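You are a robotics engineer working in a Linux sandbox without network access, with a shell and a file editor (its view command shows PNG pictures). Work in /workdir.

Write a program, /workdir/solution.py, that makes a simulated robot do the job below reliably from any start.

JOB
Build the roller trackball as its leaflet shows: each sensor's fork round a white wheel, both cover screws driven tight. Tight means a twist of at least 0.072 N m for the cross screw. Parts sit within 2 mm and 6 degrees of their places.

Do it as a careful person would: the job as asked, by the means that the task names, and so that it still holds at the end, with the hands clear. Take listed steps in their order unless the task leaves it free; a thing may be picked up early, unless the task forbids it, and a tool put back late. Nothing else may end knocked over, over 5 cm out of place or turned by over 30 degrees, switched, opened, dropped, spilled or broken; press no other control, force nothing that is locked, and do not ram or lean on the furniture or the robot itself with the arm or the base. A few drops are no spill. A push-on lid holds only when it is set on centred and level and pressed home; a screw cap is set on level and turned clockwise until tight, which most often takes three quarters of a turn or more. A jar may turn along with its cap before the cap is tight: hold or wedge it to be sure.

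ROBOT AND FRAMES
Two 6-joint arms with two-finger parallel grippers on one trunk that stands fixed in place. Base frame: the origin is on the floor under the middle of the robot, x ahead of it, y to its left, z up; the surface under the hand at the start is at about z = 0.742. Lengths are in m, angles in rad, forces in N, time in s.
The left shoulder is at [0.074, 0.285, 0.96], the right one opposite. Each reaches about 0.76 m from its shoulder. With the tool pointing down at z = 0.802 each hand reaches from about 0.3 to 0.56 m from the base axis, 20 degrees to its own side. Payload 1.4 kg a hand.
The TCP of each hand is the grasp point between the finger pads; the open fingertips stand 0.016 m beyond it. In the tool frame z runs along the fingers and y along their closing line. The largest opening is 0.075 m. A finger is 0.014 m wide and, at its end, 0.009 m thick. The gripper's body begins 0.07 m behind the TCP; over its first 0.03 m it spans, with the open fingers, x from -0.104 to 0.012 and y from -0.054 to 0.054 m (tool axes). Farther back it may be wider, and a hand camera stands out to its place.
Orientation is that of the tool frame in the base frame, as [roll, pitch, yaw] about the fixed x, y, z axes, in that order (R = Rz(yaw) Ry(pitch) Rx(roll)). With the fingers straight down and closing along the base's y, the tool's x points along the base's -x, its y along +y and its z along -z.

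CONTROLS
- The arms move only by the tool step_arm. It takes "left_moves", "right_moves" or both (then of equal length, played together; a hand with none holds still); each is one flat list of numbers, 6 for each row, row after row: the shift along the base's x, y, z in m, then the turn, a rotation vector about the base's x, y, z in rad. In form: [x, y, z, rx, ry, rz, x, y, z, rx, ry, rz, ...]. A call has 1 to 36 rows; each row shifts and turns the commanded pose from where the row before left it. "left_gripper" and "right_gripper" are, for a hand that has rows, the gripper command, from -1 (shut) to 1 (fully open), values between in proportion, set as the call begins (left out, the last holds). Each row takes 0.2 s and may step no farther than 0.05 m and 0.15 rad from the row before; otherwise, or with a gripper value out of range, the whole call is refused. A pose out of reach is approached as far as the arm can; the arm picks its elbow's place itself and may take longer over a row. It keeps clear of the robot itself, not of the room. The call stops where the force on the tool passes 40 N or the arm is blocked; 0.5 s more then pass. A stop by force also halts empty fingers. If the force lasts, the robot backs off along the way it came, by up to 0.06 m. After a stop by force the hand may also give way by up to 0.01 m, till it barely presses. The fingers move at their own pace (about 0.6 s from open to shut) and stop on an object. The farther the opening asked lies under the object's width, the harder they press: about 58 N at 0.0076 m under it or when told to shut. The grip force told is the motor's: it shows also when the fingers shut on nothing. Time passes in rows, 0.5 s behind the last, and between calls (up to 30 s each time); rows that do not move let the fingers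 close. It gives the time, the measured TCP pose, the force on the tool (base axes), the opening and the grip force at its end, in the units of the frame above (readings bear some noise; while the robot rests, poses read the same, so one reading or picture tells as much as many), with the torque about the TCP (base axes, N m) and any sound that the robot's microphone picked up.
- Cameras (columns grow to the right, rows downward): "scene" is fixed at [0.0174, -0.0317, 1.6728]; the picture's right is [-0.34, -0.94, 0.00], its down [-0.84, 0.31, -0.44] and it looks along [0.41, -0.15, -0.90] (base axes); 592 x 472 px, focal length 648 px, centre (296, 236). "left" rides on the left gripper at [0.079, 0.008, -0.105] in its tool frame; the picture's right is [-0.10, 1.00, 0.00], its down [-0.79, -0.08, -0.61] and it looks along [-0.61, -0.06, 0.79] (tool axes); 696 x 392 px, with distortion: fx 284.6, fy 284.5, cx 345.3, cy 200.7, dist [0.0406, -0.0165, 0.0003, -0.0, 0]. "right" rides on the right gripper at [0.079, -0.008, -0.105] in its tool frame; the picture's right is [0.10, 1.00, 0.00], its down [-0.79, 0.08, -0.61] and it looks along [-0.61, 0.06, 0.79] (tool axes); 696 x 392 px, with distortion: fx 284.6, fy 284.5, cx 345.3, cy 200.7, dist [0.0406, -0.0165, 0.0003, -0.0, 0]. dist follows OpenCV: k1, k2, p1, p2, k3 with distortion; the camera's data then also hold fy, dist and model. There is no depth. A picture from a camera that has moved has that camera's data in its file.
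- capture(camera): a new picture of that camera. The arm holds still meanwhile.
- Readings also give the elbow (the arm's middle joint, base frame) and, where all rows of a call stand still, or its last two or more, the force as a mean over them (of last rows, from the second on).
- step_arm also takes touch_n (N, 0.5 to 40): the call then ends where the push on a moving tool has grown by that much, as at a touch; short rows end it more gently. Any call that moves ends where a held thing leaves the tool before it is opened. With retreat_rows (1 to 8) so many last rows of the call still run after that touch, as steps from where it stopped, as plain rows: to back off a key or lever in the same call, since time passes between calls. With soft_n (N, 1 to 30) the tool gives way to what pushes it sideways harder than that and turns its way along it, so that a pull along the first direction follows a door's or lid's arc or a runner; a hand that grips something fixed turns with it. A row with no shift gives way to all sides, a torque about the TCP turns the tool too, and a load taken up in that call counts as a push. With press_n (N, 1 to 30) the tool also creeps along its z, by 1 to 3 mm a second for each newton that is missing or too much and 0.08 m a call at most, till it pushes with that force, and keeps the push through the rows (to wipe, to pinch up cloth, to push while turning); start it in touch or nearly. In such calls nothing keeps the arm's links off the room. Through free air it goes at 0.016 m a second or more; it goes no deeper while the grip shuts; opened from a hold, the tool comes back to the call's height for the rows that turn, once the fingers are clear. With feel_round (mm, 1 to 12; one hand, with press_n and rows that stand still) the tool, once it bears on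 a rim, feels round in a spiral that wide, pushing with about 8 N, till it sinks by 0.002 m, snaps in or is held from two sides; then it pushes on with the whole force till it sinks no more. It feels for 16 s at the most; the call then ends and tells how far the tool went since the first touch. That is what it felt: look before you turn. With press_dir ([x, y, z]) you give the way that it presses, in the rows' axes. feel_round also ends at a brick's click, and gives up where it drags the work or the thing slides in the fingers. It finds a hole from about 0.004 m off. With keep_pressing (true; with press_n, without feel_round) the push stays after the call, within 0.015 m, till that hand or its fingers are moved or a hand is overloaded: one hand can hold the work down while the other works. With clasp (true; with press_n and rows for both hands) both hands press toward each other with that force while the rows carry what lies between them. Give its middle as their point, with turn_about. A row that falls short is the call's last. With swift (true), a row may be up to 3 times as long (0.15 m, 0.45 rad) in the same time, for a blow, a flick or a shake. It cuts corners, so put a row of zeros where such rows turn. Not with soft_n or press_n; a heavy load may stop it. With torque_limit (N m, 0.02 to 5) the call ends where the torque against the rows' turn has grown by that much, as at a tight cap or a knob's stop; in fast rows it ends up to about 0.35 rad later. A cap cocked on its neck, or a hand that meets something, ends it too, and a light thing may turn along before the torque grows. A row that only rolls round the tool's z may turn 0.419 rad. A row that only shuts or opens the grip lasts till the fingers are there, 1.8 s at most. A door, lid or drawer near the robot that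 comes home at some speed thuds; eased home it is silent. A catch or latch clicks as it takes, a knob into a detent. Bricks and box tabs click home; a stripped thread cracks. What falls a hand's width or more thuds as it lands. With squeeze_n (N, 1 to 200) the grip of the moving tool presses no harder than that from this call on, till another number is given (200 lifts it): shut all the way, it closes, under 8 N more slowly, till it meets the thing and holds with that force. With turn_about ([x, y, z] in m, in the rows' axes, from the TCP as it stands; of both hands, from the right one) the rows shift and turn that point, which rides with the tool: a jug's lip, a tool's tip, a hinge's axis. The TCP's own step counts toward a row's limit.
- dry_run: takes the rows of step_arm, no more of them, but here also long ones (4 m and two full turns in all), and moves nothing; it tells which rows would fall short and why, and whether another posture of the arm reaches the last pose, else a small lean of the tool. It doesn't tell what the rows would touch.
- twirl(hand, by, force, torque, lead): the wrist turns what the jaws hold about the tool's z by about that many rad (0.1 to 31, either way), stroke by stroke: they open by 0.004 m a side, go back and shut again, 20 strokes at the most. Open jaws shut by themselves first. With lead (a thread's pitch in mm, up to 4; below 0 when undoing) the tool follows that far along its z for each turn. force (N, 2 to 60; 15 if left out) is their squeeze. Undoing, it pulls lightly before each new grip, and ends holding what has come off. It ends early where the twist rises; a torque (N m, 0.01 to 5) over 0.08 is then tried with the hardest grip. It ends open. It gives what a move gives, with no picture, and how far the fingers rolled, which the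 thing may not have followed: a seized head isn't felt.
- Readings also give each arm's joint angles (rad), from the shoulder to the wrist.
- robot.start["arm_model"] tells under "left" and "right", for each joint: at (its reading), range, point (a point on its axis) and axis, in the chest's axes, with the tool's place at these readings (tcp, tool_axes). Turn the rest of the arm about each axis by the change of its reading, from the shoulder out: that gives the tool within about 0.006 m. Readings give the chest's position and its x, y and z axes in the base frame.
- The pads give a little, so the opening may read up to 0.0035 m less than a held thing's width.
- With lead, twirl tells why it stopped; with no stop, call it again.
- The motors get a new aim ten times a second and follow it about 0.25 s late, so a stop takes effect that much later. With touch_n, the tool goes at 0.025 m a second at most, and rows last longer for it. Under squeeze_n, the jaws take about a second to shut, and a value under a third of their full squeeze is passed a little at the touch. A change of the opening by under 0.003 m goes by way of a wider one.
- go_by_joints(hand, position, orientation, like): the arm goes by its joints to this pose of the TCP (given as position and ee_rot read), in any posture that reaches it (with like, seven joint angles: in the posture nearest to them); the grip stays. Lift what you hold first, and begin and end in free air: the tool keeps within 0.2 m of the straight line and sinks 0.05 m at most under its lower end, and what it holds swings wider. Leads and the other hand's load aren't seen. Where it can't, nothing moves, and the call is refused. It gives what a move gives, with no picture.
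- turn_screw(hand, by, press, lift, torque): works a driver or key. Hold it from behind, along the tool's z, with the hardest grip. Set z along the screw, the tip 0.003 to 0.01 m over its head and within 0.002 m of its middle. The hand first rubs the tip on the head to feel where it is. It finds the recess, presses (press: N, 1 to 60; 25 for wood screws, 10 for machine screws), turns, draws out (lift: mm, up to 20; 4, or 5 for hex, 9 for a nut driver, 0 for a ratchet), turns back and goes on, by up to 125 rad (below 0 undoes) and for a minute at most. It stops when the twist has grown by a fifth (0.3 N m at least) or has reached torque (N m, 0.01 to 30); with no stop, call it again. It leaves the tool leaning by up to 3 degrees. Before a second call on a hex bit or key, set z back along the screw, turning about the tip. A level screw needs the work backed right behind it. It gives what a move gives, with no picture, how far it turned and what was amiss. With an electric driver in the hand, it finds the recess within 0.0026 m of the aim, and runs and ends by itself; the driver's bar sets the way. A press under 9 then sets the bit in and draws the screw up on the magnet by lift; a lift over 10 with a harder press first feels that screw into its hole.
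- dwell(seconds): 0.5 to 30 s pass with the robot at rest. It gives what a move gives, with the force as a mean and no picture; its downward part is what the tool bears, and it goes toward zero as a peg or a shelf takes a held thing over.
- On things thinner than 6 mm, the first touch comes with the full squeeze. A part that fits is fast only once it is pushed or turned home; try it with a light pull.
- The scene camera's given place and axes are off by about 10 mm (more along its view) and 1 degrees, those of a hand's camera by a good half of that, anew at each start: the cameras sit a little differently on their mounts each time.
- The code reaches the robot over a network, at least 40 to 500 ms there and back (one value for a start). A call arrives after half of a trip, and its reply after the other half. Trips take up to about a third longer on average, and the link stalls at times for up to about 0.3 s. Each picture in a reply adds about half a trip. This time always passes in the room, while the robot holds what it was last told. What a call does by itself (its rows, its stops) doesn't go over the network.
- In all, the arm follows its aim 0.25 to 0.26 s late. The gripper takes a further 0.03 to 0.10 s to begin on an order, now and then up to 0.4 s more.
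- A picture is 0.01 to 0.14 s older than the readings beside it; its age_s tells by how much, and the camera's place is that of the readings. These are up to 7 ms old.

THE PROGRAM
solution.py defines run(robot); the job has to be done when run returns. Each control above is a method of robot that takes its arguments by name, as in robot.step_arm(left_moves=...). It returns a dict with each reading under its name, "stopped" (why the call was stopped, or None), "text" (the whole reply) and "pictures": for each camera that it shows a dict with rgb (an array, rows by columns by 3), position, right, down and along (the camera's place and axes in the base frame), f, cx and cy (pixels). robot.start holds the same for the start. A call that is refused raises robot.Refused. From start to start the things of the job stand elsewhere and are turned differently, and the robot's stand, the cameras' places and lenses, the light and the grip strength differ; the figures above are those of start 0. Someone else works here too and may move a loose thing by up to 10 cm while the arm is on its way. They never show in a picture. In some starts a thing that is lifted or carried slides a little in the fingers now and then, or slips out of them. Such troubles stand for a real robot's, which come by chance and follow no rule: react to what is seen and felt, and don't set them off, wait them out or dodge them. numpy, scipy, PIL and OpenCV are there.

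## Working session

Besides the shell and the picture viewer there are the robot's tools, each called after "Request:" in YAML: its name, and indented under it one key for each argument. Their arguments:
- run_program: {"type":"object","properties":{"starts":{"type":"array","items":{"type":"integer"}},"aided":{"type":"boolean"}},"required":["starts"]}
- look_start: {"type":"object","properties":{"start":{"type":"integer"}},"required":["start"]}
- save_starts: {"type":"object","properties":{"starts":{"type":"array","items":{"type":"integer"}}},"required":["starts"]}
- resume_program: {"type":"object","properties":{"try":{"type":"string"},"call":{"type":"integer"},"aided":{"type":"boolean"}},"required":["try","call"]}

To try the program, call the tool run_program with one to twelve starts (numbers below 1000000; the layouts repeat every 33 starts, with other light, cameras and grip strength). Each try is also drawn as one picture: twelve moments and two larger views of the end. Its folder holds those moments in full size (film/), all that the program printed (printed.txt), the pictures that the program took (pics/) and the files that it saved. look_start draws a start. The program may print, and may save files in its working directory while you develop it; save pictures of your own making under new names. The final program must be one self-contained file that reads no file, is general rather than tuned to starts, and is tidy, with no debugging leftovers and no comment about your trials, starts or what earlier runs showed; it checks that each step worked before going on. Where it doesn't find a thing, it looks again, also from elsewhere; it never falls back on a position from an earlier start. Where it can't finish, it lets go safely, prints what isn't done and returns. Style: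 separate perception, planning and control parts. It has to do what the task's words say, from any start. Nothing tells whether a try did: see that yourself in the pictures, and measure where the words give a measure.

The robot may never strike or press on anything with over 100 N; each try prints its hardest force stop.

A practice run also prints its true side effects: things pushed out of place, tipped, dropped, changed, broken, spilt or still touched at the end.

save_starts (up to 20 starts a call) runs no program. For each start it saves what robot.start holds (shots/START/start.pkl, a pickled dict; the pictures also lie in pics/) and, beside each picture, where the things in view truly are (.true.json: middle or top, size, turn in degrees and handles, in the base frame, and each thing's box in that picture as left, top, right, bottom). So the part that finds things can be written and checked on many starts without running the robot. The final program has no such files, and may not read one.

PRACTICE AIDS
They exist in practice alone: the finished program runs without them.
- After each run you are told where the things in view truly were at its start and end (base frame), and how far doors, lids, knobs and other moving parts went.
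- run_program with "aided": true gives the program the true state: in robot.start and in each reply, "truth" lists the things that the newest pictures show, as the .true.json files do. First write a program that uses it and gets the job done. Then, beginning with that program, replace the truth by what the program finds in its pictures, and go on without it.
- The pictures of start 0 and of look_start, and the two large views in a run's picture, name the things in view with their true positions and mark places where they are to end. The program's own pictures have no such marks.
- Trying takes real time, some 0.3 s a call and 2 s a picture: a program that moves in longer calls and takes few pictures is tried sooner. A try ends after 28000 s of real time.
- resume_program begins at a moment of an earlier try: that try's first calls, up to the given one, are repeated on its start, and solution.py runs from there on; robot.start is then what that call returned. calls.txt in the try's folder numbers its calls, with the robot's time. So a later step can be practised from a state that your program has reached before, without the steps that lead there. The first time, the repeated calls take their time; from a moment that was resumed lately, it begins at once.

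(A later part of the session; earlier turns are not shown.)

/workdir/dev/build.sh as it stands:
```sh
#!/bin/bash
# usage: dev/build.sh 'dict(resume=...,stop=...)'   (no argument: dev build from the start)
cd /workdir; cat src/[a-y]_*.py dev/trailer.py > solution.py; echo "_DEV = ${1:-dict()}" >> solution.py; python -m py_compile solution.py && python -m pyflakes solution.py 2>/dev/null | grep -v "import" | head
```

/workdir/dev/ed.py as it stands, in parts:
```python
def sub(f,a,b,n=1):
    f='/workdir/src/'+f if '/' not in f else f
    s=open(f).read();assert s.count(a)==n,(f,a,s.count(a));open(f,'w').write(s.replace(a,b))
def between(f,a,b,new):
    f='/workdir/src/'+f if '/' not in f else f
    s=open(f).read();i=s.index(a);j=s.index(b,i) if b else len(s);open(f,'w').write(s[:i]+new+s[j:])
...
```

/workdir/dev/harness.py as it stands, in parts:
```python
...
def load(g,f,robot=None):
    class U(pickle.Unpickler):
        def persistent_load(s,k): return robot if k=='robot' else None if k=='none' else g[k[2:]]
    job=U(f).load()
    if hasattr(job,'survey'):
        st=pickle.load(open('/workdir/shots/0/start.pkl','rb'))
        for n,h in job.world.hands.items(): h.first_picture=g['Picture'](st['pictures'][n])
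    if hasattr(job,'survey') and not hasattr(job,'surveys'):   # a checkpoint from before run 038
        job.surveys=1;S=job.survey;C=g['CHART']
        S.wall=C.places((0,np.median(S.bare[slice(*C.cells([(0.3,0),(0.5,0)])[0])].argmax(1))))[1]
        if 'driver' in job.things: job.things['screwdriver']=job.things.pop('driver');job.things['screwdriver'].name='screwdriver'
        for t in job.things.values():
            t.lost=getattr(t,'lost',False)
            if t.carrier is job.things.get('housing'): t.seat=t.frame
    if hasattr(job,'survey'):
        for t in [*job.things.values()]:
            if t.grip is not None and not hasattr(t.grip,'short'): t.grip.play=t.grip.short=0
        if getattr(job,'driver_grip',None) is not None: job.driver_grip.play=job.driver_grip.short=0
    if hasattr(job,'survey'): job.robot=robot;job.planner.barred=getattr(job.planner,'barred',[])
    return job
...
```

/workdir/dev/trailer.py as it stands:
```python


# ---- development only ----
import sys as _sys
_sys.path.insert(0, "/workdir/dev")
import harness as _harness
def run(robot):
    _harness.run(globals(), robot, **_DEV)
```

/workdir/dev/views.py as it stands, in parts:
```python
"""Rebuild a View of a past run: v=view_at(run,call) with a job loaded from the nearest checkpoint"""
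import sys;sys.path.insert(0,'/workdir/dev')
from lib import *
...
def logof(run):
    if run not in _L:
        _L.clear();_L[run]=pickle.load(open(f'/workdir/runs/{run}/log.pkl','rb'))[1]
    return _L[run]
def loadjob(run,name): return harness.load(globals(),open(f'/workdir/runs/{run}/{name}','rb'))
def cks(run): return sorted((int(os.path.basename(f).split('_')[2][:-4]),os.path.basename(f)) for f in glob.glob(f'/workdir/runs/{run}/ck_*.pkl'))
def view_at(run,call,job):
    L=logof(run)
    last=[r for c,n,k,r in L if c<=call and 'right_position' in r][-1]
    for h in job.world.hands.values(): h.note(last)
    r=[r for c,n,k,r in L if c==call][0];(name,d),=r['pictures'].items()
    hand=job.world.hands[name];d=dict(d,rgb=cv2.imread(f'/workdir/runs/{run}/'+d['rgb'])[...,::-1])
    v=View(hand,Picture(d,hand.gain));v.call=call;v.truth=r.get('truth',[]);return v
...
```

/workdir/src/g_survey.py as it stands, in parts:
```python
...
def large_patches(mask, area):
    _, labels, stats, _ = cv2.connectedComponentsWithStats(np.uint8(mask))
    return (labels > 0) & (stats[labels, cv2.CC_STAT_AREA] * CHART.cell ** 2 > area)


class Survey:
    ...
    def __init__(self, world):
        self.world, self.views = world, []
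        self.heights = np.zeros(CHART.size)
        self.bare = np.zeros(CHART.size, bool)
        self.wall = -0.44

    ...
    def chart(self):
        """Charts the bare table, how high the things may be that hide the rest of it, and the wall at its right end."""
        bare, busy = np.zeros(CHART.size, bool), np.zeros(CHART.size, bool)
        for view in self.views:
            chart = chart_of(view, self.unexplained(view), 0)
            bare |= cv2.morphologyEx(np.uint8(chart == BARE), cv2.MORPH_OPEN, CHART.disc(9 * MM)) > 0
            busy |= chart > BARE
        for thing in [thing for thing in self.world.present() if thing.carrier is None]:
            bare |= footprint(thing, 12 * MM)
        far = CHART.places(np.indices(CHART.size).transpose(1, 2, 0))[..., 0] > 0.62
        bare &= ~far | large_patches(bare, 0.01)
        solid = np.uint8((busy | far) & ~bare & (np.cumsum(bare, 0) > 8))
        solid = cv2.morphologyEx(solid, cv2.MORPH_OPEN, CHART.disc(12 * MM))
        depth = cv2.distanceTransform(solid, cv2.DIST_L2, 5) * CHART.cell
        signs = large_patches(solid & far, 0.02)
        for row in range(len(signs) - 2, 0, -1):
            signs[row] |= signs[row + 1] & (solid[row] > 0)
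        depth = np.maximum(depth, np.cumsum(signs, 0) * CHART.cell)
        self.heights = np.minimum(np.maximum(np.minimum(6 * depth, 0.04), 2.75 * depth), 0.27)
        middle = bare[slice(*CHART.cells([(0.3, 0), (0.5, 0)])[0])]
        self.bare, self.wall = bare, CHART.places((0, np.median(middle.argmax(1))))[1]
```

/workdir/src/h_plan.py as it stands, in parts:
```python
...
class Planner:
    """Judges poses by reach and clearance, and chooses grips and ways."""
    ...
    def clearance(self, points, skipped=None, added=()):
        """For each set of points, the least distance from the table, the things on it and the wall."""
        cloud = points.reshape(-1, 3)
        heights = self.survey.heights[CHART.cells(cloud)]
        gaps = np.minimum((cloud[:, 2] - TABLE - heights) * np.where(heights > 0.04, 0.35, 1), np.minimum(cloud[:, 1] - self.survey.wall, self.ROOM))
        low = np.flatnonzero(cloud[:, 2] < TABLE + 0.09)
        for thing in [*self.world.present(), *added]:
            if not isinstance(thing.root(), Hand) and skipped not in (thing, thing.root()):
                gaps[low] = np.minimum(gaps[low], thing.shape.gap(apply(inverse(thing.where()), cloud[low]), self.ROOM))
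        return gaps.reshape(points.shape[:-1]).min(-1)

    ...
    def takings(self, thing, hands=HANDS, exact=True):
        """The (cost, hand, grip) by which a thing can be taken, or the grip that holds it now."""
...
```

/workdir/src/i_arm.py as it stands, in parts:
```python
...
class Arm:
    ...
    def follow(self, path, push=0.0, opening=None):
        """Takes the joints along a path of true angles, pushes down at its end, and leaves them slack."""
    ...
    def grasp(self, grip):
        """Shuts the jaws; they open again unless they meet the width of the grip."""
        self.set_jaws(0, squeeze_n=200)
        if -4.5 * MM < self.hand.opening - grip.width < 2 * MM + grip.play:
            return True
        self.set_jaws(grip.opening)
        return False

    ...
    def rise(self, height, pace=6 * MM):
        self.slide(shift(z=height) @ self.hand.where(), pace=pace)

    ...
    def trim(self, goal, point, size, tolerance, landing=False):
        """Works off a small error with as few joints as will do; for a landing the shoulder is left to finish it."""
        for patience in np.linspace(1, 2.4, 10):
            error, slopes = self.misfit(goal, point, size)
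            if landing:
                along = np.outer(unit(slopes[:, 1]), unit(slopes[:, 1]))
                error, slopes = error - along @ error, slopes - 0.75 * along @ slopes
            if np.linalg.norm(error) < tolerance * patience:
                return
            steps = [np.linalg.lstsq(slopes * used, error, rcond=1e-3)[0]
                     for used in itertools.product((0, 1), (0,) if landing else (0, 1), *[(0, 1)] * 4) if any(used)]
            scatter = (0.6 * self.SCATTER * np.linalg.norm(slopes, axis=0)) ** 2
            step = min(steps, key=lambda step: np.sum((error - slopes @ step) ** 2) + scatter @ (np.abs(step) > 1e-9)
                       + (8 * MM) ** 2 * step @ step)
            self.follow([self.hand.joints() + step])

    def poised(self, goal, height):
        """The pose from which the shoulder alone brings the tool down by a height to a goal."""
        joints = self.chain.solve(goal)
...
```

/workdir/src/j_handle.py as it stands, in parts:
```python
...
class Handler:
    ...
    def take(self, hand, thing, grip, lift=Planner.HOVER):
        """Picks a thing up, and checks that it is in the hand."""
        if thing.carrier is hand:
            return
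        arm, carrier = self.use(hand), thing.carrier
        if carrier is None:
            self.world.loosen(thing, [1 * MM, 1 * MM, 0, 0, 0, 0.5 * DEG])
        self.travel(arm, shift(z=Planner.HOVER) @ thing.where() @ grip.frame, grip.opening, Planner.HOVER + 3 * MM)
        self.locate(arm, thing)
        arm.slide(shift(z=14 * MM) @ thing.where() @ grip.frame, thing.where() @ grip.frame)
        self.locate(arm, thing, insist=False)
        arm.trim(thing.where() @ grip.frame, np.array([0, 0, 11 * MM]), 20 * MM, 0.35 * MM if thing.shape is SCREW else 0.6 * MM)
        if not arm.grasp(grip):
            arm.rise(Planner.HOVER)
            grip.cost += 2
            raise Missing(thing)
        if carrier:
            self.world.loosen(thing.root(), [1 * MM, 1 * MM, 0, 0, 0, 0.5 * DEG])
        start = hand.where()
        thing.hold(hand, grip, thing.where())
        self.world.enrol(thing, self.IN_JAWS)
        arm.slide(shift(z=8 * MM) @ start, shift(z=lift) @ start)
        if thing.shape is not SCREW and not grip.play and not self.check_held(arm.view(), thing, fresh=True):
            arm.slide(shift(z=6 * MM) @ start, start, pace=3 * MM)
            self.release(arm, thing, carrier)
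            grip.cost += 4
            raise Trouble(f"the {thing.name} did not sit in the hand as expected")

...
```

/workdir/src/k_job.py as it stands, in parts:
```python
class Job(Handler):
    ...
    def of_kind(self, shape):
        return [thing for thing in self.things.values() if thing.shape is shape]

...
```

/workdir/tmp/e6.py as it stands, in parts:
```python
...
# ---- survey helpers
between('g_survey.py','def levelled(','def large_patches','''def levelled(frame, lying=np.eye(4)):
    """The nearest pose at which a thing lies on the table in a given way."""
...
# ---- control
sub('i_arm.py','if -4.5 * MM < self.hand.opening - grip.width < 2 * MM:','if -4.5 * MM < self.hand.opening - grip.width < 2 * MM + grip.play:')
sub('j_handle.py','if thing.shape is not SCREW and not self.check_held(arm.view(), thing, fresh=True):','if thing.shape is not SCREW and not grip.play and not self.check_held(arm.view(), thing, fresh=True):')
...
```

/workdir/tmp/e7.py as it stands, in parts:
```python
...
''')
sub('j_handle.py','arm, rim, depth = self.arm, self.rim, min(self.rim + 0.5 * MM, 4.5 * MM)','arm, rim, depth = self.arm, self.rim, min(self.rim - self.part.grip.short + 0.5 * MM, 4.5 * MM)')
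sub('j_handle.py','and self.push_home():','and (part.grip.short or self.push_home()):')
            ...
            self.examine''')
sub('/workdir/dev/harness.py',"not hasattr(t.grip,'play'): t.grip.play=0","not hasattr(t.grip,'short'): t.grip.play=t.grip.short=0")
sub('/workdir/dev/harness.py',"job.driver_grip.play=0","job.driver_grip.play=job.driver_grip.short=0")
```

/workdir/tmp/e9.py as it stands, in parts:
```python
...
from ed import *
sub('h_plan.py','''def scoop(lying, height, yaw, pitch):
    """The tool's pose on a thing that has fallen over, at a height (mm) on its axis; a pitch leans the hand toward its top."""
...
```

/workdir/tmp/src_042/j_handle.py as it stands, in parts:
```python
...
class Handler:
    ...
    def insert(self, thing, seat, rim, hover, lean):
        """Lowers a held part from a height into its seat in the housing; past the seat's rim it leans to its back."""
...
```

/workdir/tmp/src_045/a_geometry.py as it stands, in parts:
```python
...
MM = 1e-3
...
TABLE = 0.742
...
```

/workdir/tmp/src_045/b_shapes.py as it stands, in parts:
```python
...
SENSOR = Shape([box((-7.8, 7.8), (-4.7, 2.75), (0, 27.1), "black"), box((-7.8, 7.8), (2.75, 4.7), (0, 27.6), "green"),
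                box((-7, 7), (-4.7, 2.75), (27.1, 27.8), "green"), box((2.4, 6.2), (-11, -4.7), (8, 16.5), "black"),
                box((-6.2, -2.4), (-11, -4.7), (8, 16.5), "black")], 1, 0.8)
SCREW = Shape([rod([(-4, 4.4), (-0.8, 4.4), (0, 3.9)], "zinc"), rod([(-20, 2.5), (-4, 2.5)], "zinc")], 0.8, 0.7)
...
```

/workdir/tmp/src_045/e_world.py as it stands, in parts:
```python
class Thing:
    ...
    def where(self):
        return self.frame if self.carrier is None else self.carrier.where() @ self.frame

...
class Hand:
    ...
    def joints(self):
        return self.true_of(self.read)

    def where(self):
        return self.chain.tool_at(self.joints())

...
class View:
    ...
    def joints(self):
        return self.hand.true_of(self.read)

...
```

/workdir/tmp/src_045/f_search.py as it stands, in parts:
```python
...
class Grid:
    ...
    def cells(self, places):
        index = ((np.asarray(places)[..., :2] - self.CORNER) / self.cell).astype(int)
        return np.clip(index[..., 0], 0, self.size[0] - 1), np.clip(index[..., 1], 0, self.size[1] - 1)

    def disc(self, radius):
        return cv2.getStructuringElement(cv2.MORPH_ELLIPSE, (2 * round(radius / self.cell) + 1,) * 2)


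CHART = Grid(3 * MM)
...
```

View /workdir/tmp/v.png

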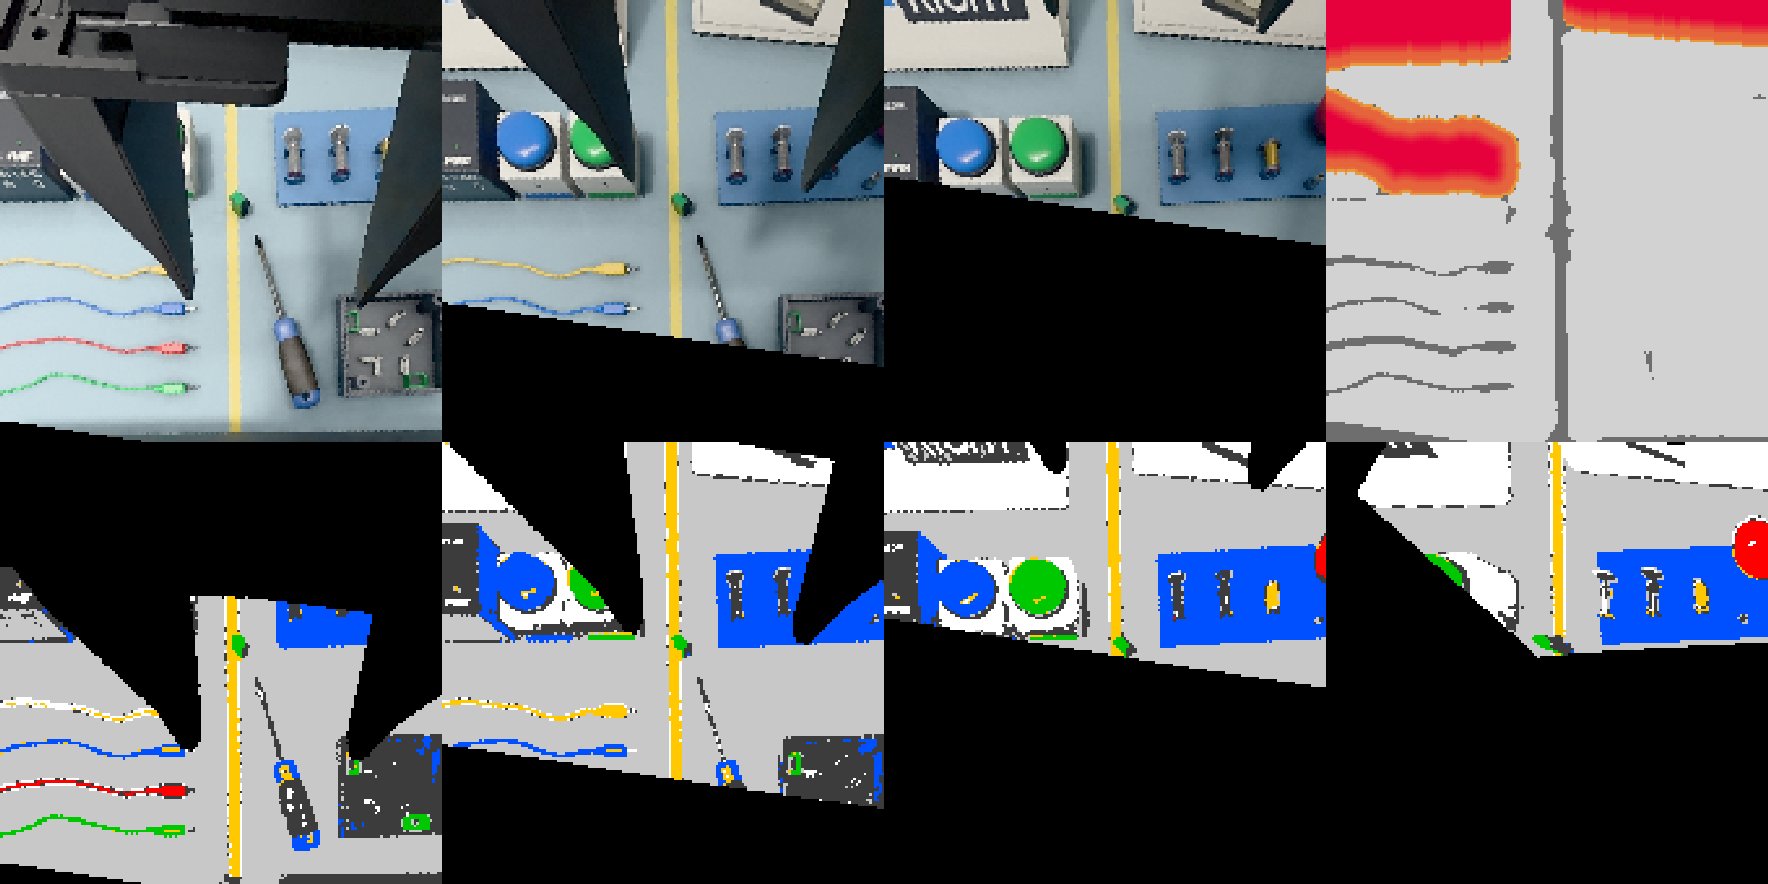

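```bash
cd /workdir && cat > tmp/e10.py <<'E'
import sys;sys.path.insert(0,'/workdir/dev')
from ed import *
between('g_survey.py','        solid = np.uint8((busy | far)','        middle = bare[','''        hidden = np.uint8((busy | far) & ~bare & (np.cumsum(bare, 0) > 8))
        solid = cv2.morphologyEx(hidden, cv2.MORPH_OPEN, CHART.disc(12 * MM))
        signs = large_patches(solid & far, 0.02)
        for row in range(len(signs) - 2, 0, -1):
            signs[row] |= signs[row + 1] & (solid[row] > 0)
        # The tall signs at the back lean away; anything else may have upright sides and sharp corners.
        boxes = cv2.dilate(cv2.dilate(solid & ~signs, CHART.disc(6 * MM)) & hidden, CHART.disc(6 * MM))
        depth = np.maximum(cv2.distanceTransform(solid | boxes, cv2.DIST_L2, 5), np.cumsum(signs, 0)) * CHART.cell
        self.heights = np.minimum(np.maximum(np.minimum(6 * depth, 0.04), 2.75 * depth), 0.27)
''')
sub('i_arm.py','''        """Works off a small error with as few joints as will do; for a landing the shoulder is left to finish it."""
''','''        """Works off a small error with as few joints as will do, and returns whether nothing blocks the tool.

        For a landing, the shoulder is left to finish it.
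        """
''')
sub('i_arm.py','''            if np.linalg.norm(error) < tolerance * patience:
                return
''','''            if np.linalg.norm(error) < tolerance * patience or (patience > 1.4 and np.linalg.norm(error) > 3.5 * MM):
                break
''')
sub('i_arm.py','''            self.follow([self.hand.joints() + step])

''','''            self.follow([self.hand.joints() + step])
        return np.linalg.norm(error) < 3.5 * MM

''')
sub('j_handle.py','''        arm.trim(thing.where() @ grip.frame, np.array([0, 0, 11 * MM]), 20 * MM, 0.35 * MM if thing.shape is SCREW else 0.6 * MM)
        if not arm.grasp(grip):
            arm.rise(Planner.HOVER)
''','''        arrived = arm.trim(thing.where() @ grip.frame, np.array([0, 0, 11 * MM]), 20 * MM, 0.35 * MM if thing.shape is SCREW else 0.6 * MM)
        if not (arrived and arm.grasp(grip)):
            self.planner.barred += [] if arrived else [(hand, hand.joints())]
            arm.rise(Planner.HOVER)
''')
E
python tmp/e10.py; cat > tmp/t83.py <<'E'
import sys;sys.path.insert(0,'/workdir/dev')
from views import *
for run in sys.argv[1:]:
    job=loadjob(run,cks(run)[1][1]);S=job.survey
    calls=[c for c,n,k,r in logof(run) if n=='capture'][:9];S.views=[view_at(run,c,job) for c in calls]
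    def best(): return [round(min([t[0] for t in job.planner.takings(s)],default=99),1) for s in job.of_kind(SENSOR)+[job.things['cover']]]
    a=best();S.chart();print(run,a,best())
    if run=='045_start148':
        s=job.things['sensor 1'];print([(round(c,1),h.name,(s.where()@g.frame)[:3,0].round(1)) for c,h,g in sorted(job.planner.takings(s),key=lambda t:t[0])[:4]])
E
python tmp/t83.py 045_start148 045_start143 043_start108 043_start118 043_start120 043_start105 037_start6 037_start21 2>&1 | tail -12
```

```text
043_start108 [np.float64(0.4), np.float64(0.4), np.float64(0.0)] [np.float64(0.4), np.float64(0.4), np.float64(0.0)]
043_start118 [np.float64(0.5), np.float64(0.5), np.float64(0.0)] [np.float64(0.5), np.float64(0.5), np.float64(0.0)]
043_start120 [np.float64(1.5), np.float64(0.3), np.float64(0.0)] [np.float64(1.5), np.float64(0.3), np.float64(0.0)]
043_start105 [np.float64(0.0), np.float64(1.2), np.float64(0.0)] [np.float64(0.0), np.float64(1.2), np.float64(0.0)]
Traceback (most recent call last):
  File "/workdir/tmp/t83.py", line 5, in <module>
    calls=[c for c,n,k,r in logof(run) if n=='capture'][:9];S.views=[view_at(run,c,job) for c in calls]
                                                                     ~~~~~~~^^^^^^^^^^^
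  File "/workdir/dev/views.py", line 17, in view_at
    hand=job.world.hands[name];d=dict(d,rgb=cv2.imread(f'/workdir/runs/{run}/'+d['rgb'])[...,::-1])
                                                       ~~~~~~~~~~~~~~~~~~~~~~~^~~~~~~~~
numpy._core._exceptions._UFuncNoLoopError: ufunc 'add' did not contain a loop with signature matching types (dtype('<U25'), dtype('uint8')) -> None
```

```bash
cd /workdir && python tmp/t83.py 045_start148 2>&1 | sed 's/np.float64//g' | cut -c1-400; dev/build.sh
```

```text
045_start148 [(0.0), 99, (0.0)] [(0.0), 99, (0.0)]
[((0.0), 'left', array([-0.8,  0.5,  0. ])), ((0.1), 'left', array([-0.8,  0.5,  0.2])), ((0.1), 'left', array([-0.8,  0.5, -0.2])), ((0.5), 'left', array([-0.8,  0.5,  0.3]))]
```

```bash
cd /workdir && cat > tmp/e11.py <<'E'
import sys;sys.path.insert(0,'/workdir/dev')
from ed import *
sub('g_survey.py','''        boxes = cv2.dilate(cv2.dilate(solid & ~signs, CHART.disc(6 * MM)) & hidden, CHART.disc(6 * MM))
''','''        boxes = cv2.dilate(solid & ~signs, CHART.disc(6 * MM)) & hidden
        self.margins = cv2.distanceTransform(1 - boxes, cv2.DIST_L2, 5) * CHART.cell
''')
sub('g_survey.py','''        self.heights = np.zeros(CHART.size)
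''','''        self.heights, self.margins = np.zeros(CHART.size), np.ones(CHART.size)
''')
sub('h_plan.py','''        heights = self.survey.heights[CHART.cells(cloud)]
        gaps = np.minimum((cloud[:, 2] - TABLE - heights) * np.where(heights > 0.04, 0.35, 1), np.minimum(cloud[:, 1] - self.survey.wall, self.ROOM))
        low = np.flatnonzero(cloud[:, 2] < TABLE + 0.09)
''','''        cells, levels = CHART.cells(cloud), cloud[:, 2] - TABLE
        heights = self.survey.heights[cells]
        gaps = np.min([(levels - heights) * np.where(heights > 0.04, 0.35, 1), np.maximum(self.survey.margins[cells] / 3, levels - 0.045),
                       np.minimum(cloud[:, 1] - self.survey.wall, self.ROOM)], 0)
        low = np.flatnonzero(levels < 0.09)
''')
sub('/workdir/dev/harness.py',"    if hasattr(job,'survey'): job.robot=robot;","    if hasattr(job,'survey') and not hasattr(job.survey,'margins'): job.survey.margins=np.ones(job.survey.bare.shape)\n    if hasattr(job,'survey'): job.robot=robot;")
E
python tmp/e11.py; python tmp/t83.py 045_start148 043_start108 043_start118 043_start120 2>&1 | sed 's/np.float64//g' | cut -c1-400; dev/build.sh
```

```text
045_start148 [(0.0), 99, (0.0)] [(0.5), 99, (0.0)]
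[((0.5), 'left', array([-0.8,  0.5, -0.3])), ((0.8), 'left', array([-0.8,  0.5, -0.2])), ((1.1), 'left', array([-0.8,  0.5, -0.2])), ((1.1), 'left', array([-0.7,  0.5, -0.5]))]
043_start108 [(0.4), (0.4), (0.0)] [(0.4), (0.4), (0.0)]
043_start118 [(0.5), (0.5), (0.0)] [(0.5), (0.5), (0.0)]
043_start120 [(1.5), (0.3), (0.0)] [(1.5), (0.3), (0.0)]
```

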